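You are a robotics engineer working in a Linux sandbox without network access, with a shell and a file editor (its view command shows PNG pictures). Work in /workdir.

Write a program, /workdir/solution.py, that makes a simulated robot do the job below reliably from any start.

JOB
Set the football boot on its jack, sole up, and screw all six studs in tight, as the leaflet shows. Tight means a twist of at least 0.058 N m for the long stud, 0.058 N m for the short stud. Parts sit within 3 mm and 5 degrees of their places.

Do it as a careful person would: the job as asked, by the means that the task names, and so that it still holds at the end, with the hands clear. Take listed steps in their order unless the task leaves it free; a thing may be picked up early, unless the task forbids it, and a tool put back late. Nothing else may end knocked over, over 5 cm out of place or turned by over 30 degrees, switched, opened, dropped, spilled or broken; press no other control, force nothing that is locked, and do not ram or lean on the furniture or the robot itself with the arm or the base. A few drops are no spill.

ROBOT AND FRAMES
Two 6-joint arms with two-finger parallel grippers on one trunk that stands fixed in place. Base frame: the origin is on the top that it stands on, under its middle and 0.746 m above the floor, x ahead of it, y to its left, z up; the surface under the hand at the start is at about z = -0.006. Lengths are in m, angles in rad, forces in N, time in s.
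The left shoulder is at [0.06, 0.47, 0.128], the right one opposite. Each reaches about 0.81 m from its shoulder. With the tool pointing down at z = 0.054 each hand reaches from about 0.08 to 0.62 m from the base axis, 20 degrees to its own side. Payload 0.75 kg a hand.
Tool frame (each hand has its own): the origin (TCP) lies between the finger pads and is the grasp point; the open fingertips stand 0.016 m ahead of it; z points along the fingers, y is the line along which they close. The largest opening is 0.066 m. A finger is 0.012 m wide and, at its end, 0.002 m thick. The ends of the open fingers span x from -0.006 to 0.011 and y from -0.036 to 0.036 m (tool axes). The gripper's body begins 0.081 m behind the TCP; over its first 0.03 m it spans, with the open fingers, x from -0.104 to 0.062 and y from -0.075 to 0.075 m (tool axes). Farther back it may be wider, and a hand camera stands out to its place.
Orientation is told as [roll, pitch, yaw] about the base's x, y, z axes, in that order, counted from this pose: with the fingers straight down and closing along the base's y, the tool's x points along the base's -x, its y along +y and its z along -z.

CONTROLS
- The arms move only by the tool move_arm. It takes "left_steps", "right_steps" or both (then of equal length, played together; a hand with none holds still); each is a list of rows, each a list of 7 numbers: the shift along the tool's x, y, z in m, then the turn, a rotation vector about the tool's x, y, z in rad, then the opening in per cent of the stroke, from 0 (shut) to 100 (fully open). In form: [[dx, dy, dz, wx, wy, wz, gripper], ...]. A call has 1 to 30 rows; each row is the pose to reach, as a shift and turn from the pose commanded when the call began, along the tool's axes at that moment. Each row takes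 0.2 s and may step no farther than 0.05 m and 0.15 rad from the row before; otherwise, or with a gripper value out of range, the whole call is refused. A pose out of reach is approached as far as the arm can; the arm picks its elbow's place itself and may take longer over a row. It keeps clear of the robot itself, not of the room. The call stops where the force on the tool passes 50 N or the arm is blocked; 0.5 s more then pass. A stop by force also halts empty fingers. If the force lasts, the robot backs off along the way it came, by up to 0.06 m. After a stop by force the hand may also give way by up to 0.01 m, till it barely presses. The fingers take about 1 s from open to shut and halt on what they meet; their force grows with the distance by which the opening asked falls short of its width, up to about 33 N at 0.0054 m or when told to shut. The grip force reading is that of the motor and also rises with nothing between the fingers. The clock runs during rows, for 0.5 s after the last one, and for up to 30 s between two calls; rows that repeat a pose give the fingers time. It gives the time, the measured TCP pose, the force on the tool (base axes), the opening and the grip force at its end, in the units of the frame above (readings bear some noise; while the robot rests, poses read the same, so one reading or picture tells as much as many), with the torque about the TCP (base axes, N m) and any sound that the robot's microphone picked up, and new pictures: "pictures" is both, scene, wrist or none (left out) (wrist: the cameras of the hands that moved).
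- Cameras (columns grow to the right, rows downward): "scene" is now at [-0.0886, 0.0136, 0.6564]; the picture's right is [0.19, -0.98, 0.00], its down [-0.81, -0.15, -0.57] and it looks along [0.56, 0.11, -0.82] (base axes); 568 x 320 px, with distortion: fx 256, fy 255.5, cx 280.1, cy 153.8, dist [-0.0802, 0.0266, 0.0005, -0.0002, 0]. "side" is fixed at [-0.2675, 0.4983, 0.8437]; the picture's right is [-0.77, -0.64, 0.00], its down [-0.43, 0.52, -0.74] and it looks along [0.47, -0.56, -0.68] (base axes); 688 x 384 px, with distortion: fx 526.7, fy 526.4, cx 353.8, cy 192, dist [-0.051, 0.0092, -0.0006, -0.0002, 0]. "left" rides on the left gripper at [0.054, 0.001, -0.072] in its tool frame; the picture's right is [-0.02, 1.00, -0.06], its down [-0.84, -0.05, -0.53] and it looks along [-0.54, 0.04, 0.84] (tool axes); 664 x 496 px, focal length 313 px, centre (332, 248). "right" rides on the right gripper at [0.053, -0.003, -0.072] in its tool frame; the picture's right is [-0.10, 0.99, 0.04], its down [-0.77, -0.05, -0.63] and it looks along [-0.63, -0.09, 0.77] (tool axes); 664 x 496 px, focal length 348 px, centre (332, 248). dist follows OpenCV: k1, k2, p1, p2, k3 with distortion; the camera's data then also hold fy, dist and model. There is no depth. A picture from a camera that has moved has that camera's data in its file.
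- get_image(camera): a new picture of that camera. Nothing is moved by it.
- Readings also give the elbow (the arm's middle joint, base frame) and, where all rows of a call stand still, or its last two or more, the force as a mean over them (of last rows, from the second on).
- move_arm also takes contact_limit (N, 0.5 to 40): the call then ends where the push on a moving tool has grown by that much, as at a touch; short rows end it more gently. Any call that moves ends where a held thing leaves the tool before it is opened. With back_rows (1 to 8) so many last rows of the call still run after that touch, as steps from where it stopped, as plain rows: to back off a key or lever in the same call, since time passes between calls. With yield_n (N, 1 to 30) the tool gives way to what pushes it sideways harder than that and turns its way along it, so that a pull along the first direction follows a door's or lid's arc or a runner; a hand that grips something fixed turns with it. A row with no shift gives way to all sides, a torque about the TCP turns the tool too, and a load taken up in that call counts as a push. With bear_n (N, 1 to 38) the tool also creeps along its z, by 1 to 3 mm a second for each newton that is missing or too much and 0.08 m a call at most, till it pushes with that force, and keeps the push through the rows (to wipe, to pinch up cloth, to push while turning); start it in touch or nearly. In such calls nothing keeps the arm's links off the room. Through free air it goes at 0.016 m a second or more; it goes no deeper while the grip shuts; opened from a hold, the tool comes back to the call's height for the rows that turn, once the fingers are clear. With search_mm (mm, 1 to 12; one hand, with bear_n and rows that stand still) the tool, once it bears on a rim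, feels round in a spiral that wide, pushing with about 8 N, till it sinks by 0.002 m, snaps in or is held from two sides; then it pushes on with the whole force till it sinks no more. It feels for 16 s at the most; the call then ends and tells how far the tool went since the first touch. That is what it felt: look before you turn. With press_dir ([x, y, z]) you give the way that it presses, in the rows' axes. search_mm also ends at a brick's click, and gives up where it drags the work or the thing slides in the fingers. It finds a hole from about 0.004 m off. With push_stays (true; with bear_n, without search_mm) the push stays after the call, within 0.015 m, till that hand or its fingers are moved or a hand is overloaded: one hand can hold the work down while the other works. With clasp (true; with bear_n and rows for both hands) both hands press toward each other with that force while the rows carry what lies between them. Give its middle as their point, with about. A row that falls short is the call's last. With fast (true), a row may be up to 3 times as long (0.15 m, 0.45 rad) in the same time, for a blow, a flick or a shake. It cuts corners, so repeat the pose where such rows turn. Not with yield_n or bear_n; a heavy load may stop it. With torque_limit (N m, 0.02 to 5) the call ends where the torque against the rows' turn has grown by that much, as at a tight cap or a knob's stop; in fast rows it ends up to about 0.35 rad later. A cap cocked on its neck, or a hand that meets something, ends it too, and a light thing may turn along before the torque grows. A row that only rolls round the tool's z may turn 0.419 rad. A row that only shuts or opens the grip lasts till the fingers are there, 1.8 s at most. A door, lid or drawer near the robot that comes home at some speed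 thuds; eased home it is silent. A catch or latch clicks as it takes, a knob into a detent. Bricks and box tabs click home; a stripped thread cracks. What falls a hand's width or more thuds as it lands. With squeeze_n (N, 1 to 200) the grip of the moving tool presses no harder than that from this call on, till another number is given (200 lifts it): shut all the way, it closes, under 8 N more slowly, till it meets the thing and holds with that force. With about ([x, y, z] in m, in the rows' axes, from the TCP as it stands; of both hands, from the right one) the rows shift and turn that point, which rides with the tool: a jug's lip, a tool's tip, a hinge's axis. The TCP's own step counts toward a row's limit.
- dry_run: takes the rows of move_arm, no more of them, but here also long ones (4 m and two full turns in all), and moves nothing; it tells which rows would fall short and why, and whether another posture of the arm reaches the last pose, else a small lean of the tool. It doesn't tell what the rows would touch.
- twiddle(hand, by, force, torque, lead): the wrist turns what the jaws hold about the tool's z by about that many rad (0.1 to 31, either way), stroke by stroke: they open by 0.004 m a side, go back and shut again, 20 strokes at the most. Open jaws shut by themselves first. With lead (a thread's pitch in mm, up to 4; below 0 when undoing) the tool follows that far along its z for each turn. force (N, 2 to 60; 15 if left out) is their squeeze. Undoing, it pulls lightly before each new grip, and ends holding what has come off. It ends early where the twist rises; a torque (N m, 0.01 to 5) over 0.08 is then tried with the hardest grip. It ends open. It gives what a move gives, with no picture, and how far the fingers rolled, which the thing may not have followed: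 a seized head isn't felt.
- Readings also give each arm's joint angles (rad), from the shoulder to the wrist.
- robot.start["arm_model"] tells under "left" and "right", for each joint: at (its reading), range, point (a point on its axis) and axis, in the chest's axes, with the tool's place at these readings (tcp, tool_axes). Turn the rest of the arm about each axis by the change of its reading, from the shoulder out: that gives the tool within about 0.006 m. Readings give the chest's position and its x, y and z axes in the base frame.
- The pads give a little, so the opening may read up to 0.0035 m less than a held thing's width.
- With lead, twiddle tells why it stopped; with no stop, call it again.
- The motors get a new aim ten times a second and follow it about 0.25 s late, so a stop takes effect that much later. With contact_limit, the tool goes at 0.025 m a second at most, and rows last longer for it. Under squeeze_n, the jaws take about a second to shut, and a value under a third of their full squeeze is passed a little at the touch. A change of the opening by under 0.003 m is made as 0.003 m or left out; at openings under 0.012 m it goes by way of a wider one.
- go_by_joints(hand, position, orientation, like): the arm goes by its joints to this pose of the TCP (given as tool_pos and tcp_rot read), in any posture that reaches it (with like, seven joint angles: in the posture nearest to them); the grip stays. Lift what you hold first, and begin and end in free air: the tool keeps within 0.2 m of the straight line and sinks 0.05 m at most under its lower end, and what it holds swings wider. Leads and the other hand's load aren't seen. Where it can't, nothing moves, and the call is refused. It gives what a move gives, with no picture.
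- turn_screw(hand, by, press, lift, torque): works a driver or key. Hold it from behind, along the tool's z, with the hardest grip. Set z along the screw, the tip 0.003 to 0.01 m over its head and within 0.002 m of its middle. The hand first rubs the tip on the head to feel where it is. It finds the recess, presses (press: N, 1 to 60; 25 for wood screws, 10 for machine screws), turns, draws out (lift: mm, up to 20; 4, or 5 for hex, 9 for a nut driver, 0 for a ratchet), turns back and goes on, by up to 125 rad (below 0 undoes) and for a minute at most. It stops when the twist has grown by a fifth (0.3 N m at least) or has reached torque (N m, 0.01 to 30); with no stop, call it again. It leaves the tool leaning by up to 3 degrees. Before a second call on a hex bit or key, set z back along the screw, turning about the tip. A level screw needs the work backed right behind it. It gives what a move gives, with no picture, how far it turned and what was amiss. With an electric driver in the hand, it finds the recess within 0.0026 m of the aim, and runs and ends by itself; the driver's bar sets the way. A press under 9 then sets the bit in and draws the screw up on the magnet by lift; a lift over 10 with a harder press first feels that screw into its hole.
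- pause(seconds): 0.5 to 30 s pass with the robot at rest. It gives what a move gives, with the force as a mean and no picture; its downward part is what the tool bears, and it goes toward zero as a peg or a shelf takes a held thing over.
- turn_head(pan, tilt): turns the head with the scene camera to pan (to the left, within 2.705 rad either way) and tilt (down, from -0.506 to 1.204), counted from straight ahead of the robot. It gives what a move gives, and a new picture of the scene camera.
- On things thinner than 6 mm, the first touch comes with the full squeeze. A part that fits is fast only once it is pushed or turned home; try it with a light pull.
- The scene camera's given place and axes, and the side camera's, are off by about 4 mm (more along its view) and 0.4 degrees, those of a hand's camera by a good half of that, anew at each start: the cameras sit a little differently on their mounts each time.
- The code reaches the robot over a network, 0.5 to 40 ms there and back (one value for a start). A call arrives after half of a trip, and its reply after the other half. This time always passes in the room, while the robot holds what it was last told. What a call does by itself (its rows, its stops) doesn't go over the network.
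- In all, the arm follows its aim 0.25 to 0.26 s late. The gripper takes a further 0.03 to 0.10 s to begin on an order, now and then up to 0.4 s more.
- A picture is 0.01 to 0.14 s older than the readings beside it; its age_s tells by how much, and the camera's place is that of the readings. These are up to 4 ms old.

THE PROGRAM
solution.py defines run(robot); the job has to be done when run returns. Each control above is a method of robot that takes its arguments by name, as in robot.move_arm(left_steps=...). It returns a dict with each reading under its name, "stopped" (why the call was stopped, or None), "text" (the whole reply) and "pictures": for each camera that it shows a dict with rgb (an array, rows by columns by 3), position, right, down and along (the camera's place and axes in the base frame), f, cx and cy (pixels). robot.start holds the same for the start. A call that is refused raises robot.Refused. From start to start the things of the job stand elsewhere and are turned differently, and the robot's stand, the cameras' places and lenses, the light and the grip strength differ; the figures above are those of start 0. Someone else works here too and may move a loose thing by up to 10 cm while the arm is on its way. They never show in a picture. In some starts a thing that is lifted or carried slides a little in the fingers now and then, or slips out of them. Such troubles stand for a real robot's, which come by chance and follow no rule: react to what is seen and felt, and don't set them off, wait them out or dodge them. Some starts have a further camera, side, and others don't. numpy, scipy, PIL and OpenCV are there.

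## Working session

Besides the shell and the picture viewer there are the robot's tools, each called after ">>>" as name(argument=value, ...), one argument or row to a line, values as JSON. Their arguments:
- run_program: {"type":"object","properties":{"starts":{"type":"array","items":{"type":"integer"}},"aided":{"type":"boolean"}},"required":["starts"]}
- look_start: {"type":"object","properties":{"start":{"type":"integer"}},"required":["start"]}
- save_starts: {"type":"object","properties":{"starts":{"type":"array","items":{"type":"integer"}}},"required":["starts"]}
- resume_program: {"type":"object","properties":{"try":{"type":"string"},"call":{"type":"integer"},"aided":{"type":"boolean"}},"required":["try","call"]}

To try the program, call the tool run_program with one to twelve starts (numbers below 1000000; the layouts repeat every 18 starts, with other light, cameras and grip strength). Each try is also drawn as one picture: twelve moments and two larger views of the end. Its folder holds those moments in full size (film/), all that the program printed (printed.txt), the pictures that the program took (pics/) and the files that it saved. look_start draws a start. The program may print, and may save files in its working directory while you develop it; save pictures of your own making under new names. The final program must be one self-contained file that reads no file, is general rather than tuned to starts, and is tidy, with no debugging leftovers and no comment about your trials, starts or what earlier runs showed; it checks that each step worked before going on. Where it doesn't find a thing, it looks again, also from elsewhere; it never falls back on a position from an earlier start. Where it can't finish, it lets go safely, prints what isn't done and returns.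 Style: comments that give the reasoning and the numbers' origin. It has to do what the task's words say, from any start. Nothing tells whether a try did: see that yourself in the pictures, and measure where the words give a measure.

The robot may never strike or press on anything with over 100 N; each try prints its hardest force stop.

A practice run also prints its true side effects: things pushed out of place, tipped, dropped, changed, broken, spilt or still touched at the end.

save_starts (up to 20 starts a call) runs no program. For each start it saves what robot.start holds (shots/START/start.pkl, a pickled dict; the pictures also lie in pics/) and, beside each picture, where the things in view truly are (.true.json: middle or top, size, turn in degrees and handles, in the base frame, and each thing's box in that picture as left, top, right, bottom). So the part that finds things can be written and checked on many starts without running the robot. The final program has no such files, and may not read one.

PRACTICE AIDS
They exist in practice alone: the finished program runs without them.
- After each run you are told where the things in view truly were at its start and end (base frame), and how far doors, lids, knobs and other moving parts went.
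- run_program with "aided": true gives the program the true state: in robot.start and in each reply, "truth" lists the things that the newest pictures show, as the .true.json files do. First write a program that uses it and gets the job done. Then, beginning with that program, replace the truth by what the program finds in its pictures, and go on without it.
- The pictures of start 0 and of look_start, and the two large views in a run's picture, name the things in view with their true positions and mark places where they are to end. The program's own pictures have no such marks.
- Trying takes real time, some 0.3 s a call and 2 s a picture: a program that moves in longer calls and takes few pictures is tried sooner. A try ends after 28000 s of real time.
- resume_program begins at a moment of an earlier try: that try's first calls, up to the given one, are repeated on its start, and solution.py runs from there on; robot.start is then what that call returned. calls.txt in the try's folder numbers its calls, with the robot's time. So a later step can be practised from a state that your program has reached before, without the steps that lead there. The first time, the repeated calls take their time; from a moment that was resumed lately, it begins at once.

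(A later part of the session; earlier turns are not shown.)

```bash
cd /workdir && cat src/00_head.py src/10_geometry.py src/20_arm.py
```

```text
"""Set the football boot on its jack, sole up, and screw its six studs in tight."""

import functools
import itertools
import math

import cv2
import numpy as np
from scipy import ndimage
from scipy.linalg import block_diag
from scipy.optimize import least_squares
from scipy.spatial.transform import Rotation

MM = 0.001
UP = np.array([0.0, 0.0, 1.0])
LEVEL = np.eye(3)[:2]
RANDOM = np.random.default_rng(0)


class Trouble(Exception):
    """A step did not work; the message says which."""


# ---------------------------------------------------------------- geometry
# A pose is a 4 x 4 matrix that takes a thing's own frame into the base frame.

def unit(v):
    v = np.asarray(v, float)
    return v / np.maximum(np.linalg.norm(v, axis=-1, keepdims=True), 1e-12)


def length(v):
    return float(np.linalg.norm(v))


def rot_y(angle):
    c, s = math.cos(angle), math.sin(angle)
    return np.array([[c, 0, s], [0, 1, 0], [-s, 0, c]])


def rot_z(angle):
    c, s = math.cos(angle), math.sin(angle)
    return np.array([[c, -s, 0], [s, c, 0], [0, 0, 1]])


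def turn(vector):
    return Rotation.from_rotvec(vector).as_matrix()


def turn_of(matrix):
    return Rotation.from_matrix(matrix[:3, :3]).as_rotvec()


def pose(axes=np.eye(3), at=(0, 0, 0)):
    matrix = np.eye(4)
    matrix[:3, :3], matrix[:3, 3] = axes, at
    return matrix


def shift(by):
    return pose(at=by)


def raised(matrix, by):
    return shift(by * UP) @ matrix


def inverse(matrix):
    return pose(matrix[:3, :3].T, -matrix[:3, :3].T @ matrix[:3, 3])


def carry(matrix, points):
    """Points of a thing's own frame, in the frame that its pose is given in."""
    return np.asarray(points) @ matrix[:3, :3].T + matrix[:3, 3]


def axes_from(z, x):
    """Axes with this z, and with x as near to the given one as can be."""
    z = unit(z)
    y = unit(np.cross(z, x))
    return np.column_stack([np.cross(y, z), y, z])


def heading(vector):
    return math.atan2(vector[1], vector[0])


def angle_between(a, b):
    return math.acos(np.clip(unit(a) @ unit(b), -1, 1))


def between(a, b, part):
    axes = a[:3, :3] @ turn(part * turn_of(inverse(a) @ b))
    return pose(axes, a[:3, 3] + part * (b[:3, 3] - a[:3, 3]))


def straight(a, b, step, turn_step=0.12):
    """Poses on the straight way from a to b, a itself left out."""
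    way = inverse(a) @ b
    count = max(1, math.ceil(max(length(way[:3, 3]) / step, length(turn_of(way)) / turn_step)))
    return [between(a, b, k / count) for k in range(1, count + 1)]


def varied(matrix, changes):
    """One pose for each row of changes: a shift and a turn, in the pose's own axes."""
    steps = np.tile(np.eye(4), (len(changes), 1, 1))
    steps[:, :3, 3], steps[:, :3, :3] = changes[:, :3], turn(changes[:, 3:6])
    return matrix @ steps


def grid(*axes):
    return np.stack(np.meshgrid(*axes, indexing="ij"), -1)


def climb(score, start, spread, rounds=8, count=120):
    """Maximise a score of many rows of numbers at once, by sampling round the best ones."""
    best, spread = np.array(start, float), np.array(spread, float)
    middle, top = best, -np.inf
    for _ in range(rounds):
        trials = middle + spread * RANDOM.standard_normal((count, len(best)))
        trials[0], trials[1] = best, middle
        values = score(trials)
        elite = trials[np.argsort(-values)[:max(5, count // 12)]]
        best, middle, top = elite[0], elite.mean(0), values.max()
        spread = 0.35 * spread + 0.65 * elite.std(0)
    return best, float(top)


# -------------------------------------------------------------- kinematics
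# Links and ranges are those of robot.start["arm_model"]. The six angles are waist, shoulder,
# elbow, forearm roll, wrist bend and wrist roll, counted as the right arm counts them.

SHOULDER = {"left": np.array([0.06, 0.47, 0.128]), "right": np.array([0.06, -0.47, 0.128])}
UPPER_ARM, CRANK, FOREARM, HAND = 0.3059, 0.196, 0.3, 0.1998
# Inside the true ranges, and off the stretched elbow and wrist, where the arm is ill to steer.
LOWEST = np.array([-2.9, -1.6, 0.5, -2.85, 0.3, -2.85])
HIGHEST = np.array([2.9, 1.15, 3.0, 2.85, 2.08, 2.85])
OPEN = 0.066


def chain(side, q):
    """The elbow, the wrist and the tool's pose at these joint angles."""
    waist = rot_z(q[0])
    elbow = SHOULDER[side] + UPPER_ARM * (waist @ rot_y(q[1] + CRANK))[:, 2]
    forearm = waist @ rot_y(q[1] + q[2])
    wrist = elbow + FOREARM * forearm[:, 2]
    tool = forearm @ rot_z(q[3]) @ rot_y(q[4]) @ rot_z(q[5])
    return elbow, wrist, pose(tool, wrist + HAND * tool[:, 2])


def tool_pose(side, q):
    return chain(side, q)[2]


def joints_for(side, tool):
    """The joint angles for a tool pose, elbow up; out of reach, the elbow comes out straight."""
    wrist = tool[:3, 3] - HAND * tool[:3, 2] - SHOULDER[side]
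    cosine = (wrist @ wrist - UPPER_ARM ** 2 - FOREARM ** 2) / (2 * UPPER_ARM * FOREARM)
    bend = math.acos(min(1, max(-1, cosine)))
    lean = (math.atan2(math.hypot(wrist[0], wrist[1]), wrist[2])
            - math.atan2(FOREARM * math.sin(bend), UPPER_ARM + FOREARM * math.cos(bend)))
    rest = (rot_z(heading(wrist)) @ rot_y(lean + bend)).T @ tool[:3, :3]
    return np.array([heading(wrist), lean - CRANK, bend + CRANK, heading(rest[:, 2]),
                     math.acos(min(1, max(-1, rest[2, 2]))), math.atan2(rest[2, 1], -rest[2, 0])])


def in_range(q):
    return bool(np.all(q >= LOWEST) and np.all(q <= HIGHEST))


def awkwardness(q):
    """0 for an easy posture; grows by 1 for each joint that is at the end of its range."""
    room = np.minimum(q - LOWEST, HIGHEST - q)
    return float(np.sum(np.clip(1 - room / 0.5, 0, None) ** 2) + 0.05 * q[3] ** 2)


# --------------------------------------------------------------- obstacles

def box(frame, low, high, rounding=0.0):
    """A solid between two corners in a frame, its upright edges rounded by this radius."""
    low, high = np.array(low, float), np.array(high, float)
    return frame @ shift((low + high) / 2), (high - low) / 2, rounding


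def rod(a, b, radius):
    frame = pose(axes_from(np.subtract(b, a), [0.3, 1, 0.1]), a)
    return box(frame, [-radius, -radius, 0], [radius, radius, length(np.subtract(b, a))], radius)


class Solids:
    """Boxes, packed so that many points are tested against all of them at once."""

    def __init__(self, boxes):
        backs = np.array([inverse(frame) for frame, _, _ in boxes])
        self.axes, self.offsets = backs[:, :3, :3], backs[:, :3, 3:]
        self.halves = np.array([half for _, half, _ in boxes])[:, :, None]
        self.roundings = np.array([rounding for _, _, rounding in boxes])[:, None]

    def local(self, points):
        return self.axes @ np.reshape(points, (-1, 3)).T + self.offsets

    def distance(self, points):
        """From each point to the nearest solid; negative inside one."""
        x, y, z = (np.abs(self.local(points)) - self.halves).transpose(1, 0, 2)
        x, y = x + self.roundings, y + self.roundings
        flat = np.where((x > 0) & (y > 0), np.sqrt(x * x + y * y), np.maximum(x, y))
        flat -= self.roundings
        out = np.where((flat > 0) & (z > 0), np.sqrt(flat * flat + z * z), np.maximum(flat, z))
        return out.min(0)

    def hide(self, eye, points):
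        """Which points have a solid between them and the eye."""
        start = self.local(eye)
        way = self.local(points) - start + 1e-12
        first, second = (-self.halves - start) / way, (self.halves - start) / way
        enter, leave = np.minimum(first, second).max(1), np.maximum(first, second).min(1)
        return ((enter < leave) & (enter < 1) & (leave > 0)).any(0)


def finger_points(opening, sign):
    """Points on one finger in the tool frame: a wedge, as measured in pictures of the hand."""
    points = []
    for z in (16, 12, 8, 3, -3, -10, -18, -27, -37, -48, -60):
        low, high = -2 - 0.36 * (16 - z), 7.7 + 0.27 * (16 - z)
        outside = np.interp(z, [-60, -40, 0, 16], [29, 24, 7.8, 2.3])
        across = np.linspace(low, high, 3 + int((high - low) / 13))
        points += [(x, y, z) for x in across for y in (0.1 * min(16 - z, 40), outside)]
    return (np.array(points) * MM + [0, opening / 2, 0]) * [1, sign, 1]


def hand_balls(opening):
    """The hand as rows of x, y, z and radius in the tool frame."""
    fingers = np.vstack([finger_points(opening, 1), finger_points(opening, -1)])
    body = [(x, y, -98, 20) for x in (-18, 18) for y in (-60, -30, 0, 30, 60)]     # the rail
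    body += [(52, 0, -76, 11), (45, 0, -92, 13)]                                   # the camera
    body += [(x, y, z, 20) for x, z in ((-50, -112), (-70, -100), (-86, -104), (-86, -130), (-50, -140))
             for y in (-7, 7)]                                                     # the bracket
    body += [(0, 0, z, 40) for z in (-135, -165, -200)]                            # the motors
    # The farther from the tip, the coarser the points lie, so they get some thickness there.
    return np.vstack([np.column_stack([fingers, 0.06 * (0.016 - fingers[:, 2])]),
                      np.array(body) * MM])


def moved_balls(frame, balls):
    return np.column_stack([carry(frame, balls[:, :3]), balls[:, 3]])


def padded(balls, share):
    """The balls with room round them that grows with the distance from the fingertips."""
    room = share * np.linalg.norm(balls[:, :3] - [0.003, 0, 0.016], axis=1) - 0.02 * share
    return balls + np.outer(np.maximum(room, 0), [0, 0, 0, 1])


def cheapest(choices):
    """Of rows that begin with a cost, the rest of the best one; None if all are infinite."""
    best = min(choices, key=lambda choice: choice[0], default=[math.inf])
    return best[1:] if best[0] < math.inf else None


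# -------------------------------------------------------------------- arms

# How far each joint's command must lead it before it moves (rad), from slow to-and-fro steps.
FRICTION = np.array([3.5, 10.5, 6.5, 2.5, 1.5, 6.0]) * 0.001
NO_LOAD = np.zeros((0, 4))


class Arm:
    """One arm, steered by where its tool truly is.

    The joints read wrong by constant offsets, and the two long links bend a little with
    reach; `errors` holds these (6 + 2 numbers) and the camera's error on its bracket (6).
    A command must also lead the reading by the joint's sag and friction.
    """

    def __init__(self, robot, side, obstacles):
        self.robot, self.side, self.obstacles = robot, side, obstacles
        self.other = None         # the other arm
        self.opening = OPEN
        self.held = None          # the pose of what is held, in the tool frame,
        self.load = NO_LOAD       # and balls round it
        self.free_twists = [0.13] * 5       # read while rolling freely; at first, the usual value
        self.read(robot.start)
        self.forget_command()
        self.forget_errors()

    def read(self, reply):
        self.reply = reply
        axes = Rotation.from_euler("xyz", reply[self.side + "_tcp_rot"]).as_matrix()
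        self.as_read = pose(axes @ np.diag([-1, 1, -1]), reply[self.side + "_tool_pos"])
        self.q_read = joints_for(self.side, self.as_read)
        self.width = reply[self.side + "_width"]

    def forget_command(self):
        """The robot has moved its command by itself: count on from where the arm is."""
        self.command, self.sag = self.q_read.copy(), np.zeros(6)

    def forget_errors(self):
        """Till they are known, the margin that is kept free on the way has to cover them."""
        self.errors, self.margin = np.zeros(14), 0.03

    @staticmethod
    def joint_error(q, errors):
        outer = FOREARM * math.sin(q[1] + q[2])
        reach = UPPER_ARM * math.sin(q[1] + CRANK) + outer
        return errors[:6] + [0, errors[6] * (reach - 0.4), errors[7] * (outer - 0.28), 0, 0, 0]

    @property
    def q(self):
        return self.q_read + self.joint_error(self.q_read, self.errors)

    @property
    def tool(self):
        return tool_pose(self.side, self.q)

    def send(self, commands, **options):
        """Play joint commands as rows; gives the reason if the robot stopped them."""
        for first in range(0, len(commands), 30):
            part = commands[first:first + 30]
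            back = inverse(tool_pose(self.side, self.command))
            ways = [back @ tool_pose(self.side, q) for q in part]
            grip = min(100.0, 100 * self.opening / OPEN)
            rows = [[*map(float, way[:3, 3]), *map(float, turn_of(way)), grip] for way in ways]
            self.read(self.robot.move_arm(**{self.side + "_steps": rows}, **options))
            self.other.read(self.reply)     # it sags when it is handed a load
            self.command = part[-1]
            if self.reply["stopped"] or "bear_n" in options:
                self.forget_command()
                return self.reply["stopped"]
        return None

    def follow(self, path, free=True, **options):
        """Go through these true joint angles. In free air, the lag that is left tells the sag."""
        before = last = self.q_read
        lead = np.clip(self.command - self.q_read - self.sag, -FRICTION, FRICTION)
        commands = []
        for q in path:
            wanted = q - self.joint_error(q - self.errors[:6], self.errors)
            # Steps of 3 mrad and more take up all the friction; smaller ones only a share.
            lead = np.clip(lead + (wanted - last) * FRICTION / 0.0015, -FRICTION, FRICTION)
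            commands.append(wanted + self.sag + lead)
            last = wanted
        stopped = self.send(commands + commands[-1:], **options)
        if free and not stopped:
            lead, moved = self.command - self.q_read - self.sag, self.q_read - before
            expected = np.where(np.abs(moved) > 0.002, self.command - last - self.sag,
                                np.clip(lead, -FRICTION, FRICTION))
            self.sag += 0.8 * (lead - expected)
        return stopped

    def through(self, tools, **options):
        path = [joints_for(self.side, tool) for tool in tools]
        if np.abs(np.diff([self.q] + path, axis=0)).max() > 0.5:
            raise Trouble(f"the {self.side} arm cannot go straight from here")
        stopped = self.follow(path, **options)
        if stopped:
            raise Trouble(f"the {self.side} arm was {stopped}")

    def line(self, goal, step=0.015, **options):
        self.through(straight(self.tool, goal, step), **options)

    def settle(self, goal, point=(0, 0, 0), within=1.0 * MM, along=1.5 * MM, tries=5):
        """Bring a point of the tool frame to where the goal pose has it; gives the miss.

        The wrist has far less friction than shoulder and elbow, so it alone makes the last
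        corrections across the tool, at the price of a fraction of a degree.
        """
        target, sag = carry(goal, point), self.sag.copy()
        for _ in range(tries):
            # Lag that no sag explains means touch: asking for more would only press harder.
            self.sag = np.clip(self.sag, sag - 0.01, sag + 0.01)
            tool = self.tool
            miss = tool[:3, :3].T @ (target - carry(tool, point))
            if abs(miss[2]) > along or length(turn_of(inverse(tool) @ goal)) > 0.03:
                self.line(goal)
            elif length(miss[:2]) > within:
                self.swing(miss, point)
            else:
                break
        return target - carry(self.tool, point)

    def swing(self, by, point, **options):
        """Move a point across the tool (tool axes) by turning the hand about the wrist."""
        swing = turn(np.array([-by[1], by[0], 0]) / (HAND + point[2]))
        goal = self.tool @ pose(swing, -HAND * UP) @ shift(HAND * UP)
        return self.follow([joints_for(self.side, goal)], **options)

    def roll(self, by):
        """Turn the last joint alone; such rows may be 0.419 rad long."""
        parts = np.linspace(0, by, math.ceil(abs(by) / 0.41) + 1)[1:]
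        return self.send([self.command + part * np.eye(6)[5] for part in parts])

    def twist(self):
        """The torque against a forward roll as read, the joint's own friction included."""
        return float(-self.as_read[:3, 2] @ self.reply[self.side + "_wrist_torque"])

    def grip(self, opening, squeeze=200):
        """Work the fingers; gives their width. Their jolt frees the joints, so the push that
        friction was holding back is eased first."""
        lead = np.clip(self.command - self.q_read - self.sag, -FRICTION, FRICTION)
        self.opening = opening
        if opening:
            self.held, self.load = None, NO_LOAD
        self.send([self.q_read + self.sag + 0.3 * lead] * 2, squeeze_n=squeeze)
        return self.width

    def hold(self, held, balls):
        self.held, self.load = held, moved_balls(held, balls)

    def placing(self, frame):
        """The tool pose that brings what is held to this pose."""
        return frame @ inverse(self.held)

    def effort(self, tools, solids, balls):
        """How awkward these tool poses are; infinite if one is out of reach or touches."""
        joints = [joints_for(self.side, tool) for tool in tools]
        if all(in_range(q) for q in joints) and all(
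                self.clearance(q, solids, balls) > 0 for q in joints):
            return max(map(awkwardness, joints))
        return math.inf

    def clearance(self, q, solids, balls):
        """The least gap between the solids and this arm with these balls on its tool."""
        elbow, wrist, tool = chain(self.side, q)
        links = np.vstack([np.linspace(elbow, wrist, 7), 0.7 * elbow + 0.3 * SHOULDER[self.side]])
        gaps = solids.distance(np.vstack([carry(tool, balls[:, :3]), links]))
        return float(np.min(gaps - np.r_[balls[:, 3], [0.045] * len(links)]))

    def surroundings(self, opening):
        return Solids(self.obstacles(self)), np.vstack([hand_balls(opening), self.load])

    def solids(self, q):
        """This arm and its load as an obstacle to the other."""
        elbow, wrist, tool = chain(self.side, q)
        half, load = self.width / 2, self.load[:, :3]
        return [rod(SHOULDER[self.side], elbow, 0.05), rod(elbow, wrist, 0.045),
                box(tool, load.min(0, initial=0), load.max(0, initial=0)),
                box(tool, [-0.04, -0.04, -0.24], [0.04, 0.04, -0.08], 0.02),
                box(tool, [-0.106, -0.03, -0.16], [0.065, 0.03, -0.06]),
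                box(tool, [-0.036, -0.077, -0.12], [0.036, 0.077, -0.06]),
                box(tool, [-0.024, -half - 0.03, -0.06], [0.033, half + 0.03, -0.02]),
                box(tool, [-0.012, -half - 0.015, -0.02], [0.021, half + 0.015, 0.016])]

    def route(self, goal, margin):
        """Joint-space corners of a clear way to the goal, or None."""
        solids, balls = self.surroundings(self.opening)
        start = self.q
        ends = [(q, self.clearance(q, solids, balls) - MM) for q in (start, goal)]

        def clear(q):
            # Next to an end that is itself tight, the way need only open out gradually.
            needed = min(margin, *(gap + 2 * margin * np.abs(q - end).max() for end, gap in ends))
            return self.clearance(q, solids, balls) >= needed

        def open_way(a, b):
            count = math.ceil(span(a, b) / margin) + 1
            return all(clear(a + (b - a) * part)
                       for part in RANDOM.permutation(np.linspace(0, 1, count)))

        def span(a, b):
            # About the farthest that any part of the arm goes: each joint's lever, in m.
            return float(np.abs(b - a) @ [0.5, 0.5, 0.4, 0.2, 0.2, 0.11])

        def shortened(corners):
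            last = next(k for k in reversed(range(len(corners)))
                        if k < 2 or open_way(corners[0], corners[k]))
            return corners[:1] + (shortened(corners[last:]) if last else [])

        if open_way(start, goal):
            return [start, goal]
        # Two trees of ways grow from the ends, by short steps and by long ones, till they meet.
        trees = [[[start]], [[goal]]]
        for attempt in range(600):
            own, other = trees[attempt % 2], trees[1 - attempt % 2]
            if attempt % 4 < 2:
                tool = tool_pose(self.side, own[RANDOM.integers(len(own))][-1])
                q = joints_for(self.side, shift(RANDOM.normal(0.03 * UP, 0.025)) @ tool
                               @ pose(turn(RANDOM.normal(0, 0.08, 3))))
            else:
                q = start + (goal - start) * RANDOM.uniform(-0.1, 1.1)
                q += min(1.0, 0.15 + attempt / 200) * RANDOM.normal(0, [0.5, 0.3, 0.4, 0.7, 0.5, 0.9])
                q[1:3] -= RANDOM.uniform(0, 0.25, 2)        # there is more room higher up
            q = np.clip(q, LOWEST, HIGHEST)
            branch = min(own, key=lambda path: span(path[-1], q))
            if not (clear(q) and open_way(branch[-1], q)):
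                continue
            own.append(branch + [q])
            for facing in sorted(other, key=lambda path: span(path[-1], q))[:3]:
                if open_way(q, facing[-1]):
                    corners = own[-1] + facing[::-1]
                    return shortened(corners[::-1] if attempt % 2 else corners)
        return None

    def rows_between(self, a, b):
        """Joint angles on the way from a to b, spaced as rows may be, and closer near things."""
        fine = np.linspace(a, b, 101)
        steps = np.diff([tool_pose(self.side, q) for q in fine], axis=0)
        # Rows needed for each fine step, with room under the limits of 0.05 m and 0.15 rad.
        rows = np.maximum(np.linalg.norm(steps[:, :3, 3], axis=1) / 0.034,
                          np.linalg.norm(steps[:, :3, :3], axis=(1, 2)) / 2 ** 0.5 / 0.115)
        rows = np.maximum(rows, np.abs(b - a).max() / 100 / 0.25)
        # The arm cuts corners, and a stop takes a row's time, so both shrink with the row.
        solids, balls = self.surroundings(self.opening)
        gaps = np.array([self.clearance(q, solids, balls) for q in fine[2::4]])
        rows = np.r_[0, np.cumsum(rows / np.clip(gaps / 0.04, 0.25, 1).repeat(4))]
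        marks = np.linspace(0, rows[-1], math.ceil(rows[-1] + 1e-6) + 1)
        marks[0] = 0.3 * marks[1]       # a short first row takes up the friction
        return [a + (b - a) * part for part in np.interp(marks, rows, np.linspace(0, 1, 101))]

    def travel(self, goal, opening=None):
        """Go to a tool pose by a clear way; the fingers narrow before it or widen after it."""
        if opening and opening < self.opening:
            self.grip(opening)
        q = joints_for(self.side, goal)
        reached = length(tool_pose(self.side, q) - goal) < MM
        corners = reached and (self.route(q, self.margin) or self.route(q, self.margin / 2))
        if not corners:
            raise Trouble(f"the {self.side} arm finds no clear way")
        stopped = self.follow([q for leg in zip(corners, corners[1:]) for q in self.rows_between(*leg)])
        if stopped:
            raise Trouble(f"the {self.side} arm was {stopped}")
        if opening and opening > self.opening:
            self.grip(opening)

    def park(self):
        """Out to its own side, where it hides nothing and is in nobody's way."""
        place = SHOULDER[self.side] + [0.24, 0, 0.14]
        if length(self.tool[:3, 3] - place) > 0.04:
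            self.travel(pose(np.diag([-1.0, 1, -1]), place))
```

```bash
cd /workdir && cat src/50_boot.py src/70_workshop.py src/80_mount.py
```

```text
# ----------------------------------------------------------------- the boot
# Its frame: under the last's pin hole, on the plane that it stands on; x toward the toe.

# Cuts across the blue upper: x, y of the middle, half width, top.
UPPER = np.array([(-44, 0, 5, 40), (-40, 0, 14, 54), (-30, 0, 24, 60), (-15, 0, 27.5, 61),
                  (0, 0, 27.5, 61), (18, 0, 27, 62), (36, 0, 27, 63), (55, 1.5, 30, 59),
                  (75, 4, 35, 50), (95, 5.5, 37, 42), (112, 6.5, 34.5, 36), (126, 7, 27, 29),
                  (135, 7, 18, 20), (139, 7, 7, 13)])
WELT, LAST_TOP = 9.0, 80.0
# The mouths of the threaded inserts: four in the forefoot, then two in the heel.
SOCKETS = np.array([(x, y + side * apart, 0) for x, y, apart in
                    ((107.9, 6.1, 20.65), (62.7, 2.35, 20.65), (-18.2, 0, 17.1)) for side in (1, -1)])
INSERT, BOSS = 4.1, 9.6         # radii of the brass and of the raised ring round it
# The sole's outline, 2 mm back from the bosses.
SOLE = np.array([(x, y, 2) for x, y in (
    (-45.1, -6.6), (-43.1, -14), (-39.3, -20.4), (-33.4, -25.1), (-26.3, -27.8), (-2.2, -28.3),
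    (18.1, -26.8), (36.9, -26.8), (50.6, -27.8), (72.3, -32.1), (86.2, -33), (93.8, -32.7),
    (106.3, -30.1), (114, -27.6), (123.4, -22.7), (129.5, -17.7), (133.7, -12), (138.4, -1.5),
    (138.5, 14.1), (136.2, 21.5), (132.9, 27.9), (128.3, 33.3), (122.9, 37.2), (117.6, 39.7),
    (110, 41.5), (98.8, 42.3), (89.5, 42), (82, 40.8), (69.6, 37.6), (49.3, 30.6), (30.7, 27.4),
    (21.9, 26.8), (5.6, 28.1), (-25.5, 28.2), (-33.4, 25.3), (-39.3, 20.4), (-43, 14.3), (-45, 6.6))])


def stadium(back, front, radius, heights):
    return np.vstack([ring(radius, z, 12) + [x, 0, 0] for z in heights
                      for x in (back + radius, front - radius)])


def boot_pieces():
    """The boot as convex pieces of 48 points each: those of sole, upper, and collar with last."""
    angles = np.linspace(0, math.pi, 24)
    reach = (np.abs(np.cos(angles)) ** 2.8 + np.sin(angles) ** 2.8) ** (-1 / 2.8)   # a squarish arch
    x, middle, half, top = UPPER.T[:, :, None]
    layers = []
    for height in (2 + 0 * top, top):
        cuts = np.stack([x + 0 * angles, middle + half * reach * np.cos(angles),
                         WELT + (height - WELT) * reach * np.sin(angles)], -1)
        layers.append(np.hstack([cuts[:-1], cuts[1:]]))
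    return *layers, np.array([stadium(-36, 46, 19, (60, 63)), stadium(-30, 40, 13, (62, LAST_TOP))])


PIECES = boot_pieces()


def boot_solids(frame, mm):
    parts = [((-46, -28, 2), (62, 28, 50), 24), ((-42, -22, 2), (60, 22, 64), 20),
             ((-31, -13.5, 2), (41, 13.5, LAST_TOP), 13), ((52, -33, 2), (140, 44, 28), 34),
             ((40, -24, 2), (118, 33, 42), 24), ((40, -20, 2), (88, 25, 54), 18)]
    return [box(frame, np.array(low) * mm, np.array(high) * mm, rounding * mm)
            for low, high, rounding in parts]


def boot_balls(mm):
    points = np.vstack([SOLE[::2], PIECES[1][::2, 27::4].reshape(-1, 3), PIECES[2][1, 24::2]])
    return np.column_stack([points, np.full(len(points), 3)]) * mm


def blue_patch(view, bench):
    """The largest blue patch on the table, with the gaps that the laces leave closed."""
    blue = is_blue(blur(view.rgb, 0.7)).astype(np.uint8) * view.free
    rows, columns = np.nonzero(blue)
    places = view.on_level(np.column_stack([columns, rows]), bench.table + 0.02)
    blue[rows, columns] = np.all(np.abs(places[:, :2] - [0.3, 0]) < [0.35, 0.5], 1)
    if bench.leaflet is not None:       # it has pictures of the boot
        blue[rows, columns] &= ~Solids(bench.sheet()).hide(view.eye, places)
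    labels, _ = ndimage.label(cv2.dilate(blue, np.ones((7, 7))))
    blue *= labels == 1 + np.argmax(np.bincount(labels.ravel(), blue.ravel(), 2)[1:])
    size = 3 + 2 * int(blue.sum() ** 0.5 / 40)
    return cv2.morphologyEx(blue, cv2.MORPH_CLOSE, np.ones((size, size)))


def blue_overlap(view, patch, boot, mm):
    """0 to 1: how well the blue of a boot at this pose would cover the patch."""
    eye = carry(inverse(boot), view.eye)[2] / mm
    order = (0, 1, 2) if eye > 62 else (0, 2, 1) if eye > WELT else (2, 1, 0)    # far to near
    drawn = np.zeros_like(patch)
    for layer in order:
        pixels = np.clip(view.project(carry(boot, PIECES[layer] * mm)) - 0.5, -3000, 3000)
        for piece in (8 * pixels).astype(np.int32):
            cv2.fillConvexPoly(drawn, cv2.convexHull(piece), int(layer == 1), shift=3)
    drawn &= view.free
    return cv2.countNonZero(drawn & patch) / (1 + cv2.countNonZero(drawn | patch))


def find_standing_boot(views, bench):
    """The pose of a boot that stands on the table, and how well it fits."""
    patches = [blue_patch(view, bench) for view in views]
    middle = shift(-np.array([65, 0, 0]) * bench.mm)        # that of the blue

    def score(rows):
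        return np.array([np.mean([blue_overlap(view, patch, boot, bench.mm)
                                  for view, patch in zip(views, patches)])
                         for boot in flat_poses(rows, bench.table) @ middle])

    pixel = np.nan_to_num(ndimage.center_of_mass(patches[0] + 1e-9))[::-1]
    x, y, _ = views[0].on_level(pixel, bench.table + 0.03)
    starts = [(x, y, way) for way in np.radians(np.arange(0, 360, 60))]
    best, _ = max((climb(score, start, [0.012, 0.012, 0.3], 5, 25) for start in starts),
                  key=lambda result: result[1])
    best, fit = climb(score, best, [0.005, 0.005, 0.1], 10, 30)
    return flat_poses(best[None], bench.table)[0] @ middle, fit


def dark_marks(view):
    """The middles of dark oval marks on an even, bright ground."""
    blue = blur(view.rgb[..., 2], 0.8)          # brass is dark in blue even where it glints
    ground = cv2.morphologyEx(blue, cv2.MORPH_CLOSE, np.ones((75, 75)))
    marks, corner = [], np.array(blue.shape[::-1]) - 1
    for share in (0.65, 0.52, 0.4, 0.3):
        dark = (blue < share * ground).astype(np.uint8)
        for contour in cv2.findContours(dark, cv2.RETR_LIST, cv2.CHAIN_APPROX_NONE)[0]:
            hull = cv2.convexHull(contour)[:, 0]
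            moments = cv2.moments(hull)
            if not 20 < moments["m00"] < 6000:
                continue
            middle = np.array([moments["m10"], moments["m01"]]) / moments["m00"]
            inner, outer = (sample(blue, np.clip(middle + k * (hull - middle) + 0.5, 1, corner))
                            for k in (0.5, 1.7))
            if np.median(inner) < 0.65 * np.percentile(outer, 10) and all(
                    length(middle - mark) > 2 + 0.5 * moments["m00"] ** 0.5 for mark in marks):
                marks.append(middle + 0.5)
    return np.reshape(marks, (-1, 2))


def match_sole(view, expected, mm, reach):
    """The boot's pose, within `reach` of the expected one, that puts most sockets on marks."""
    sockets, marks = SOCKETS * mm, dark_marks(view)
    rays = view.ray(marks)
    flat = rays @ view.camera[:3, :3]
    flat = flat[:, :2] / flat[:, 2:]
    near = [np.nonzero(np.linalg.norm(np.cross(rays, place - view.eye), axis=1) < reach)[0]
            for place in carry(expected, sockets)]
    ends = np.vstack([sockets, LAST_TOP * mm * UP])
    best, found = 3, None
    for three in map(list, itertools.combinations(range(6), 3)):
        for chosen in map(list, itertools.product(*(near[k] for k in three))):
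            if len(set(chosen)) < 3 or len({k % 2 for k in three}) < 2:
                continue
            _, turns, shifts = cv2.solveP3P(sockets[three], flat[chosen], np.eye(3), None,
                                            cv2.SOLVEPNP_AP3P)
            for vector, at in zip(turns, shifts):
                boot = view.camera @ pose(cv2.Rodrigues(vector)[0], at.ravel())
                off = np.linalg.norm(carry(boot, ends) - carry(expected, ends), axis=1).max()
                if off < 2 * reach:
                    gaps = np.cross(rays, carry(boot, sockets)[:, None] - view.eye)
                    gaps = np.linalg.norm(gaps, axis=2).min(1) / (2.5 * MM)
                    value = np.sum((gaps < 1) * (1 - 0.3 * gaps)) - 0.3 * off / reach
                    if value > best:
                        best, found = value, boot
    return found


def find_sole(view, expected, mm, reach, lean=0.3):
    """The boot's pose from four or more of its sockets, or None.

    `lean` is how far, in rad, it may be expected to be tilted from the expected pose.
    """
    boot = match_sole(view, expected, mm, reach)
    return None if boot is None else refine_sole(view, boot, expected, mm, lean)


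def refine_sole(view, boot, expected, mm, lean):
    edges, places, pixels = outline(ring(INSERT * mm), 0.6 * MM), [], []
    for socket in SOCKETS * mm:
        frame = boot @ shift(socket)
        if view.sees(carry(frame, edges[0])).mean() > 0.8:
            pixel, fit = find_shape(view, frame, edges, 1 + 2.5 * MM * view.pixels_per_m(frame[:3, 3]))
            if fit > 0.42:
                places.append(socket)
                pixels.append(pixel)
    if len(places) < 4:
        return None

    def misses(change):
        trial = varied(boot, change[None])[0]
        tilt = np.cross(trial[:3, 2], expected[:3, 2])
        return np.r_[(view.project(carry(trial, places)) - pixels).ravel() / 0.4, tilt / lean]

    result = least_squares(misses, np.zeros(6), loss="soft_l1", x_scale=[MM] * 3 + [0.01] * 3)
    return varied(boot, result.x[None])[0]


def sole_edges(eye):
    """The edges of the sole that show from this eye, all in the boot's frame and in mm."""
    points, ways = outline(SOLE, 2)
    facing = np.sum(np.cross(ways, UP) * unit(eye - points), 1) > 0.05
    rings = [outline(socket + ring(radius), spacing) for socket in SOCKETS
             for radius, spacing in ((INSERT, 1), (BOSS, 4))]
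    return joined([(points, ways), (points[facing] + (WELT - 2) * UP, ways[facing])] + rings)


def track_sole(view, boot, mm, hiding, reach=6 * MM, depth=1.5 * MM):
    """The pose of a boot that lies within `reach` of this one, and how well its sole fits."""
    points, ways = sole_edges(carry(inverse(boot), view.eye) / mm)
    seen = view.sees(carry(boot, points * mm), hiding)
    if seen.sum() < 20:
        return boot, 0.0
    middle = points[seen].mean(0) * mm
    frame, edges = boot @ shift(middle), (points[seen] * mm - middle, ways[seen])
    # The unknowns: two shifts in the sole's plane, one along the line of sight, and the heading.
    changes = np.eye(6)[[0, 1, 2, 5]]
    changes[2, :3] = unit(carry(inverse(frame), view.eye))

    def score(rows, sigma=2.0):
        return view.edge_match(varied(frame, rows @ changes), *edges, sigma).mean(1)

    steps = np.arange(-reach, 1.01 * reach, MM)
    rows = grid(steps, steps, [0], [-0.03, 0, 0.03]).reshape(-1, 4)
    best, _ = climb(score, rows[np.argmax(score(rows))], [0.5 * MM, 0.5 * MM, depth, 0.012], 6, 80)
    best, fit = climb(lambda rows: score(rows, 1.0), best, [0.2 * MM, 0.2 * MM, depth / 2, 0.004], 6, 80)
    return varied(frame, best[None] @ changes)[0] @ shift(-middle), fit


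def fit_held_sole(view, held, mm):
    """The pose in the tool frame of a boot that may have slid or pivoted there, and its fit."""
    pads = shift(0.008 * UP)
    points, ways = sole_edges(carry(inverse(view.tool @ held), view.eye) / mm)
    edges = carry(inverse(pads) @ held, points * mm), ways @ held[:3, :3].T
    spread = np.array([2 * MM, 0.7 * MM, 2 * MM, 0.035, 0.05, 0.035])

    def close_in(best):
        for sigma, share in ((5, 1), (2.5, 0.4), (1.2, 0.15)):
            best, fit = climb(lambda rows: view.edge_match(varied(view.tool @ pads, rows), *edges,
                                                           sigma).mean(1), best, share * spread, 10, 150)
        return best, fit

    best, fit = max((close_in(pivot * np.eye(6)[4]) for pivot in np.linspace(-0.4, 0.4, 11)),
                    key=lambda result: result[1])
    return varied(pads, best[None])[0] @ inverse(pads) @ held, fit


# -------------------------------------------------------------- the workshop

class Workshop:
    """The robot, all that it knows of the things before it, and its ways of looking."""

    def __init__(self, robot):
        self.robot = robot
        self.left, self.right = self.arms = [Arm(robot, side, self.obstacles)
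                                             for side in ("left", "right")]
        self.left.other, self.right.other = self.right, self.left
        self.brackets = {arm: View(robot.start["pictures"][arm.side], arm).bracket
                         for arm in self.arms}
        self.bench = Bench(self.arms)
        self.boot = None        # the boot's pose while it rests somewhere
        self.seated = False     # whether it was last seen sitting on its jack
        self.studs = []         # those that lie or stand at a known place
        self.in_hand = None     # the stud that is being carried
        self.leads = []         # where a stud was last seen before it got away
        self.blanks = []        # where one was looked for in vain
        self.setbacks = 0       # failed tries at the present step

    def nearest_arm(self, place):
        """The arm to look or work at a place with; the other one makes way."""
        arm = min(self.arms, key=lambda arm: length(place - SHOULDER[arm.side])
                  + 0.3 * length(place - arm.tool[:3, 3]))
        arm.other.park()
        return arm

    def lose(self, stud):
        """This stud is no longer known to be where it was."""
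        self.studs.remove(stud)
        self.leads.append(stud.place.copy())

    def furniture(self):
        boot = [] if self.boot is None else boot_solids(self.boot, self.bench.mm)
        return self.bench.solids() + boot

    def things(self, but=None):
        return self.furniture() + [stud.solid() for stud in self.studs if stud is not but]

    def obstacles(self, arm):
        return self.things() + arm.other.solids(arm.other.q)

    def picture(self, arm):
        return View(self.robot.get_image(camera=arm.side)["pictures"][arm.side], arm)

    def overview(self, pan=0.0, tilt=0.98):
        return View(self.robot.turn_head(pan=pan, tilt=tilt)["pictures"]["scene"])

    def viewpoints(self, arm, target, distances, slant, count=500, toward=-UP):
        """Reachable tool poses, with their joints, from which the camera has the target a
        little beyond its fingertips, looking at most `slant` off the given direction."""
        eye = self.brackets[arm][:3, 3]
        sight = axes_from([0.005, 0, 0.02] - eye, [1, 0, 0])
        middle = axes_from(toward, [1, 0.1, 0.1])
        found = []
        for _ in range(count):
            side, spin = RANDOM.uniform(-math.pi, math.pi, 2)
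            looking = middle @ rot_z(side) @ rot_y(slant * RANDOM.uniform() ** 0.7) @ rot_z(spin)
            tool = pose(looking @ sight.T, target - RANDOM.uniform(*distances) * looking[:, 2])
            tool = tool @ shift(-eye)
            q = joints_for(arm.side, tool)
            if in_range(q):
                found.append((tool, q))
        return found

    def in_sight(self, arm, tool, points, solids):
        """Which points the hand's camera would see from this tool pose, fingers open."""
        camera = tool @ self.brackets[arm]
        x, y, z = carry(inverse(camera), points).T
        # Above the fingertips the whole width is free, below them only the gap.
        framed = (np.abs(y) < 0.58 * z) & (np.abs(x) < np.where(y < -0.25 * z, 0.8, 0.25) * z)
        return framed & ~solids.hide(camera[:3, 3], points)

    def look_at(self, arm, points, distances, slant=0.7, toward=-UP):
        """A picture of these points from a clear viewpoint: near, square on and easy to reach."""
        solids, balls = arm.surroundings(OPEN)
        hiding, target = Solids(self.furniture()), points.mean(0)

        def cost(choice):
            tool, q = choice
            sight = target - carry(tool, self.brackets[arm][:3, 3])
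            return (10 * (1 - self.in_sight(arm, tool, points, hiding).mean()) + 20 * length(sight)
                    + 2 * angle_between(sight, toward) + 0.5 * length(q - arm.q) + awkwardness(q))

        for tool, q in sorted(self.viewpoints(arm, target, distances, slant, 1500, toward), key=cost):
            if arm.clearance(q, solids, balls) > arm.margin:
                arm.travel(tool, OPEN)
                return self.picture(arm)
        raise Trouble(f"the {arm.side} hand has nowhere to look from")

    def calibrate(self, arm, wanted=6):
        """Look at holes and bolts from very different postures and solve for the arm's errors."""
        bench, taken, views = self.bench, [], []
        for attempt in range(wanted + 6):
            marks = bench.landmarks(bench.numbers) + MM * UP
            solids, balls = arm.surroundings(OPEN)

            def worth(choice):
                tool, q = choice
                seen = self.in_sight(arm, tool, marks, solids)
                novelty = min((length((q - other) * [2, 2, 1.5, 1, 1, 0.5]) for other in taken),
                              default=-length(q - arm.q))
                return 3 * seen[:6].all() + 0.2 * seen.sum() + novelty - awkwardness(q)

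            choices = [choice for part in (0.15, 0.35, 0.5) for choice in self.viewpoints(
                arm, between(bench.rack, bench.jack, part)[:3, 3], (0.2, 0.4), 0.85)]
            # Till it is calibrated, the hand may be 15 mm and 8 degrees from where it is read.
            tool, q = next((choice for choice in sorted(choices, key=worth, reverse=True)
                            if arm.clearance(choice[1], solids, balls) > arm.margin + 0.015),
                           (None, None))
            if tool is None:
                continue
            arm.travel(tool, OPEN)
            taken.append(q)
            view = self.picture(arm)
            if bench.note_holes(view, 0.2 if len(views) < 2 else 0.08):
                bench.solve()
                holes = bench.sightings[view]
                bench.note_landmarks(view, 12, solids)
                bench.sightings[view] = holes | bench.sightings[view]
                bench.solve()
                views.append(view)
            if len(views) == wanted:
                arm.margin = 0.015
                return views
        raise Trouble(f"the {arm.side} hand's camera does not make out the rack's holes")

    def get_bearings(self):
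        """Find jack, rack and leaflet and calibrate both arms; gives the pictures taken."""
        for arm in self.arms:
            arm.park()
            arm.forget_errors()
        self.bench = Bench(self.arms)
        for pan, tilt in ((0, 0.98), (-0.3, 0.9), (0.3, 1.05)):
            overview = self.overview(pan, tilt)
            if self.bench.find_roughly(overview) and self.bench.find_leaflet(overview):
                break
        if self.bench.numbers is None:
            raise Trouble("jack and rack are not to be seen")
        self.boot = find_standing_boot([overview], self.bench)[0]
        views = []
        for arm in (self.right, self.left):
            arm.other.park()
            views += self.calibrate(arm)
        for reach in (6, 2):
            for view in views:
                self.bench.note_landmarks(view, reach, Solids(self.furniture()))
            miss = self.bench.solve(6)
        if miss > 0.8:
            raise Trouble("the arms' calibration does not agree with the pictures")
        return views + [overview]


# ------------------------------------------------------- mounting the boot
# No wrist can turn the boot right over above the table. So one hand lifts it by its last and
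# holds it sideways, and the other takes it by the waist from the sole's side and sets it down.

def seat_pose(bench):
    return bench.jack @ pose(np.diag([1.0, -1, -1]), np.r_[PIN[:2], SEAT + LAST_TOP] * bench.mm)


def boot_grips(x, z, depth, tilts, mm):
    """Tool poses in the boot's frame that close across it, with the fingertips `depth` beyond
    the point x, z; each comes with its lean from the square grip."""
    return [(abs(math.sin(tilt)), pose(rot_y(tilt) @ rot_z(flip), np.array([x, 0, z]) * mm)
             @ shift((depth * mm - 0.016) * UP)) for tilt in tilts for flip in (0, math.pi)]


def last_grips(mm):
    return boot_grips(22, LAST_TOP - 2, 12, math.pi + np.array([0, -0.25, 0.25]), mm)


def waist_grips(mm):
    return boot_grips(21, 5, 30, np.arange(-0.75, 0.1, 0.15), mm)


def backed(tool, by):
    return tool @ shift(-by * UP)


def locate_boot(shop):
    """Look at the standing boot from above; gives the picture."""
    bench = shop.bench
    for _ in range(3):
        if shop.boot is None:
            for arm in shop.arms:
                arm.park()
            shop.boot = find_standing_boot([shop.overview()], bench)[0]
        arm = shop.nearest_arm(shop.boot[:3, 3])
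        ends = np.array([(-45, 0, 70), (0, 0, 85), (140, 0, 35), (90, 45, 35), (90, -35, 35)])
        view = shop.look_at(arm, carry(shop.boot, ends * bench.mm), (0.27, 0.36), 0.4)
        expected = shop.boot
        shop.boot, fit = find_standing_boot([view], bench)
        note("boot", fit, length((shop.boot - expected)[:3, 3]))
        if fit < 0.6:
            shop.boot = None
        elif length((shop.boot - expected)[:3, 3]) < 0.03:
            return view
    raise Trouble("the boot is not to be seen standing on the table")


def lift_boot(shop):
    arm, mm = shop.left, shop.bench.mm
    views = [locate_boot(shop)]
    solids, balls = Solids(shop.bench.solids()), padded(hand_balls(OPEN), 0.1)
    choice = cheapest((lean + arm.effort([shop.boot @ grip, raised(shop.boot @ grip, 0.06)],
                                         solids, balls), grip) for lean, grip in last_grips(mm))
    if choice is None:
        raise Trouble("the boot's last is out of reach")
    grip, = choice
    shop.right.park()
    arm.travel(backed(shop.boot @ grip, 0.05), OPEN)
    expected = shop.boot
    shop.boot, fit = find_standing_boot(views + [shop.picture(arm)], shop.bench)
    note("boot close", fit, length((shop.boot - expected)[:3, 3]))
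    if fit < 0.6 or length((shop.boot - expected)[:3, 3]) > 0.01:
        raise Trouble("the boot is no longer where it was seen")
    arm.line(shop.boot @ grip)
    arm.settle(shop.boot @ grip, within=2 * MM)
    if not 0.021 < arm.grip(0) < 0.03:
        arm.grip(OPEN)
        raise Trouble("the fingers did not close on the last")
    arm.hold(inverse(arm.tool) @ shop.boot, boot_balls(mm))
    shop.boot = None
    arm.line(raised(arm.tool, 0.05), 0.008)


def seating_grip(shop):
    """The squarest grip on the waist with which the right hand reaches the jack."""
    seat, solids = seat_pose(shop.bench), Solids(shop.bench.solids())
    choice = cheapest((3 * lean + shop.right.effort(
        [seat @ grip, raised(seat @ grip, 0.05), backed(seat @ grip, 0.06)], solids,
        padded(hand_balls(OPEN), 0.05)), grip) for lean, grip in waist_grips(shop.bench.mm))
    if choice is None:
        raise Trouble("the jack is out of reach")
    return choice[0]


def meeting_place(shop, take):
    """A pose for the boot, on its side and as low as can be, that suits both arms."""
    giver, taker = shop.arms
    solids, hand = Solids(shop.things()), hand_balls(OPEN) + [0, 0, 0, 0.025]
    laden = np.vstack([hand, giver.load + [0, 0, 0, 0.03]])
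    choices = []
    for _ in range(4000):
        way = rot_z(RANDOM.uniform(0, math.pi))[:, 0]
        boot = pose(axes_from(way, np.cross(RANDOM.choice([-1, 1]) * UP, way)),
                    RANDOM.uniform([0.1, -0.1, 0.1], [0.35, 0.25, 0.3]))
        tool = giver.placing(boot)
        cost = 8 * boot[2, 3] + taker.effort([boot @ take, backed(boot @ take, 0.08)], solids, hand)
        if cost < math.inf:
            choices.append((cost + giver.effort([tool, backed(tool, 0.05)], solids, laden), boot))
    choice = cheapest(choices)
    if choice is None:
        raise Trouble("the hands have no room to pass the boot")
    return choice[0]


def take_boot(shop, boot):
    """Grip the boot, which is at this pose, by its waist with the right hand."""
    arm, mm, take = shop.right, shop.bench.mm, seating_grip(shop)
    arm.travel(backed(boot @ take, 0.06), OPEN)
    expected = boot
    boot, fit = track_sole(shop.picture(arm), boot, mm, None)
    note("nearer", fit, (inverse(expected) @ boot)[:3, 3] * 1e3)
    if fit < 0.25:
        raise Trouble("the sole is no longer where it was seen")
    arm.settle(backed(boot @ take, 0.045), within=1.5 * MM, along=5 * MM)
    arm.line(boot @ take, 0.01)
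    arm.settle(boot @ take, within=2 * MM, along=3 * MM)
    if not 0.046 < arm.grip(0) < 0.06:
        arm.grip(OPEN)
        arm.line(backed(arm.tool, 0.06))
        raise Trouble("the fingers did not close on the boot's waist")
    arm.hold(inverse(arm.tool) @ boot, boot_balls(mm))
    shop.boot = None


def pass_boot(shop):
    (giver, taker), mm = shop.arms, shop.bench.mm
    giver.travel(giver.placing(meeting_place(shop, seating_grip(shop))))
    expected = giver.tool @ giver.held
    view = shop.look_at(taker, carry(expected, SOCKETS * mm), (0.16, 0.24), 0.7, expected[:3, 2])
    boot = find_sole(view, expected, mm, 0.03)
    if boot is None:
        raise Trouble("the sole of the lifted boot is not to be seen")
    note("passing", (inverse(expected) @ boot)[:3, 3] * 1e3, turn_of(inverse(expected) @ boot))
    giver.hold(inverse(giver.tool) @ boot, boot_balls(mm))
    take_boot(shop, boot)
    giver.grip(OPEN)
    giver.line(backed(giver.tool, 0.05))


def see_held_boot(shop, arm):
    """Follow the boot in the fingers; gives where the last's hole is in the tool frame."""
    held, fit = fit_held_sole(shop.picture(arm), arm.held, shop.bench.mm)
    note("held", fit, (held @ inverse(arm.held))[:3, 3] * 1e3, turn_of(held @ inverse(arm.held)))
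    if fit > 0.2:       # half of the sole is out of the picture, so a good fit is 0.3 to 0.4
        arm.hold(held, boot_balls(shop.bench.mm))
    return carry(arm.held, LAST_TOP * shop.bench.mm * UP)


def seat_boot(shop):
    """Feel the last's hole onto the pin: it is too narrow for the arm to hit by sight."""
    arm, mm, seat = shop.right, shop.bench.mm, seat_pose(shop.bench)
    pin_length = (PIN[2] - SEAT) * mm
    shop.left.park()
    see_held_boot(shop, arm)
    arm.travel(arm.placing(raised(seat, 0.05)))
    # The search finds the hole from 4 mm off; later tries begin nearly that far round the first.
    for aside in np.vstack([np.zeros((3, 3)), ring(3 * MM, 0, 4)]):
        see_held_boot(shop, arm)
        arm.line(arm.placing(raised(seat @ shift(aside), pin_length + 0.01)), 0.006)
        hole = see_held_boot(shop, arm)
        above = arm.placing(raised(seat @ shift(aside), pin_length + 3 * MM))
        miss = arm.settle(above, hole)
        # The rows' axes are those of the tool as it is read.
        down = [float(part) for part in -arm.as_read[2, :3]]
        arm.send([arm.command] * 5, bear_n=5, search_mm=5, press_dir=down)
        off = carry(inverse(seat) @ arm.tool, see_held_boot(shop, arm)) - LAST_TOP * mm * UP
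        note("searched", off * 1e3, miss * 1e3)
        if -off[2] < pin_length / 3 and length(off[:2]) < 0.008:
            shop.boot = seat
            arm.grip(OPEN)
            arm.line(backed(arm.tool, 0.06), 0.01)
            return
        arm.line(raised(arm.tool, 0.015 + max(0, pin_length + off[2])), 0.006)
    raise Trouble("the boot does not go onto the pin")


def check_seat(shop):
    """Look for the sole over the jack; gives the boot's pose if it is there, seated or not."""
    mm, seat = shop.bench.mm, seat_pose(shop.bench)
    arm = shop.nearest_arm(seat[:3, 3])
    view = shop.look_at(arm, carry(seat, (SOCKETS - UP) * mm), (0.17, 0.25), 0.5)
    hiding = Solids(shop.bench.solids() + [stud.solid() for stud in shop.studs])
    # Studs hide the sockets, which alone tell a tilt; the outline then has to fit a level sole.
    boot, fit = max((track_sole(view, guess, mm, hiding)
                     for guess in (seat, find_sole(view, seat, mm, 0.03)) if guess is not None),
                    key=lambda result: result[1])
    off = inverse(seat) @ boot
    note("seated", view.no, fit, off[:3, 3] * 1e3, turn_of(off))
    # Anywhere but down on the pin, the boot is off by far more than the camera errs.
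    shop.seated = fit > 0.35 and length(off[:3, 3]) < 0.006 and length(turn_of(off)) < 0.07
    return boot if fit > 0.35 else None


def mount_boot(shop):
    """Go on from wherever the boot is: on the table, in either hand or askew on the jack."""
    if shop.left.held is None and shop.right.held is None:
        on_table = shop.boot is not None and shop.boot[2, 2] > 0
        boot = None if on_table else check_seat(shop)
        if boot is None:
            shop.boot = shop.boot if on_table else None
            lift_boot(shop)
        else:
            shop.boot = boot
            if shop.seated:
                return
            shop.left.park()
            take_boot(shop, boot)
    if shop.right.held is None:
        pass_boot(shop)
    seat_boot(shop)
    boot = check_seat(shop)
    if not shop.seated:
        raise Trouble("the boot does not sit on its jack")
    shop.boot = pose(axes_from(-UP, boot[:3, 0]), boot[:3, 3])
```

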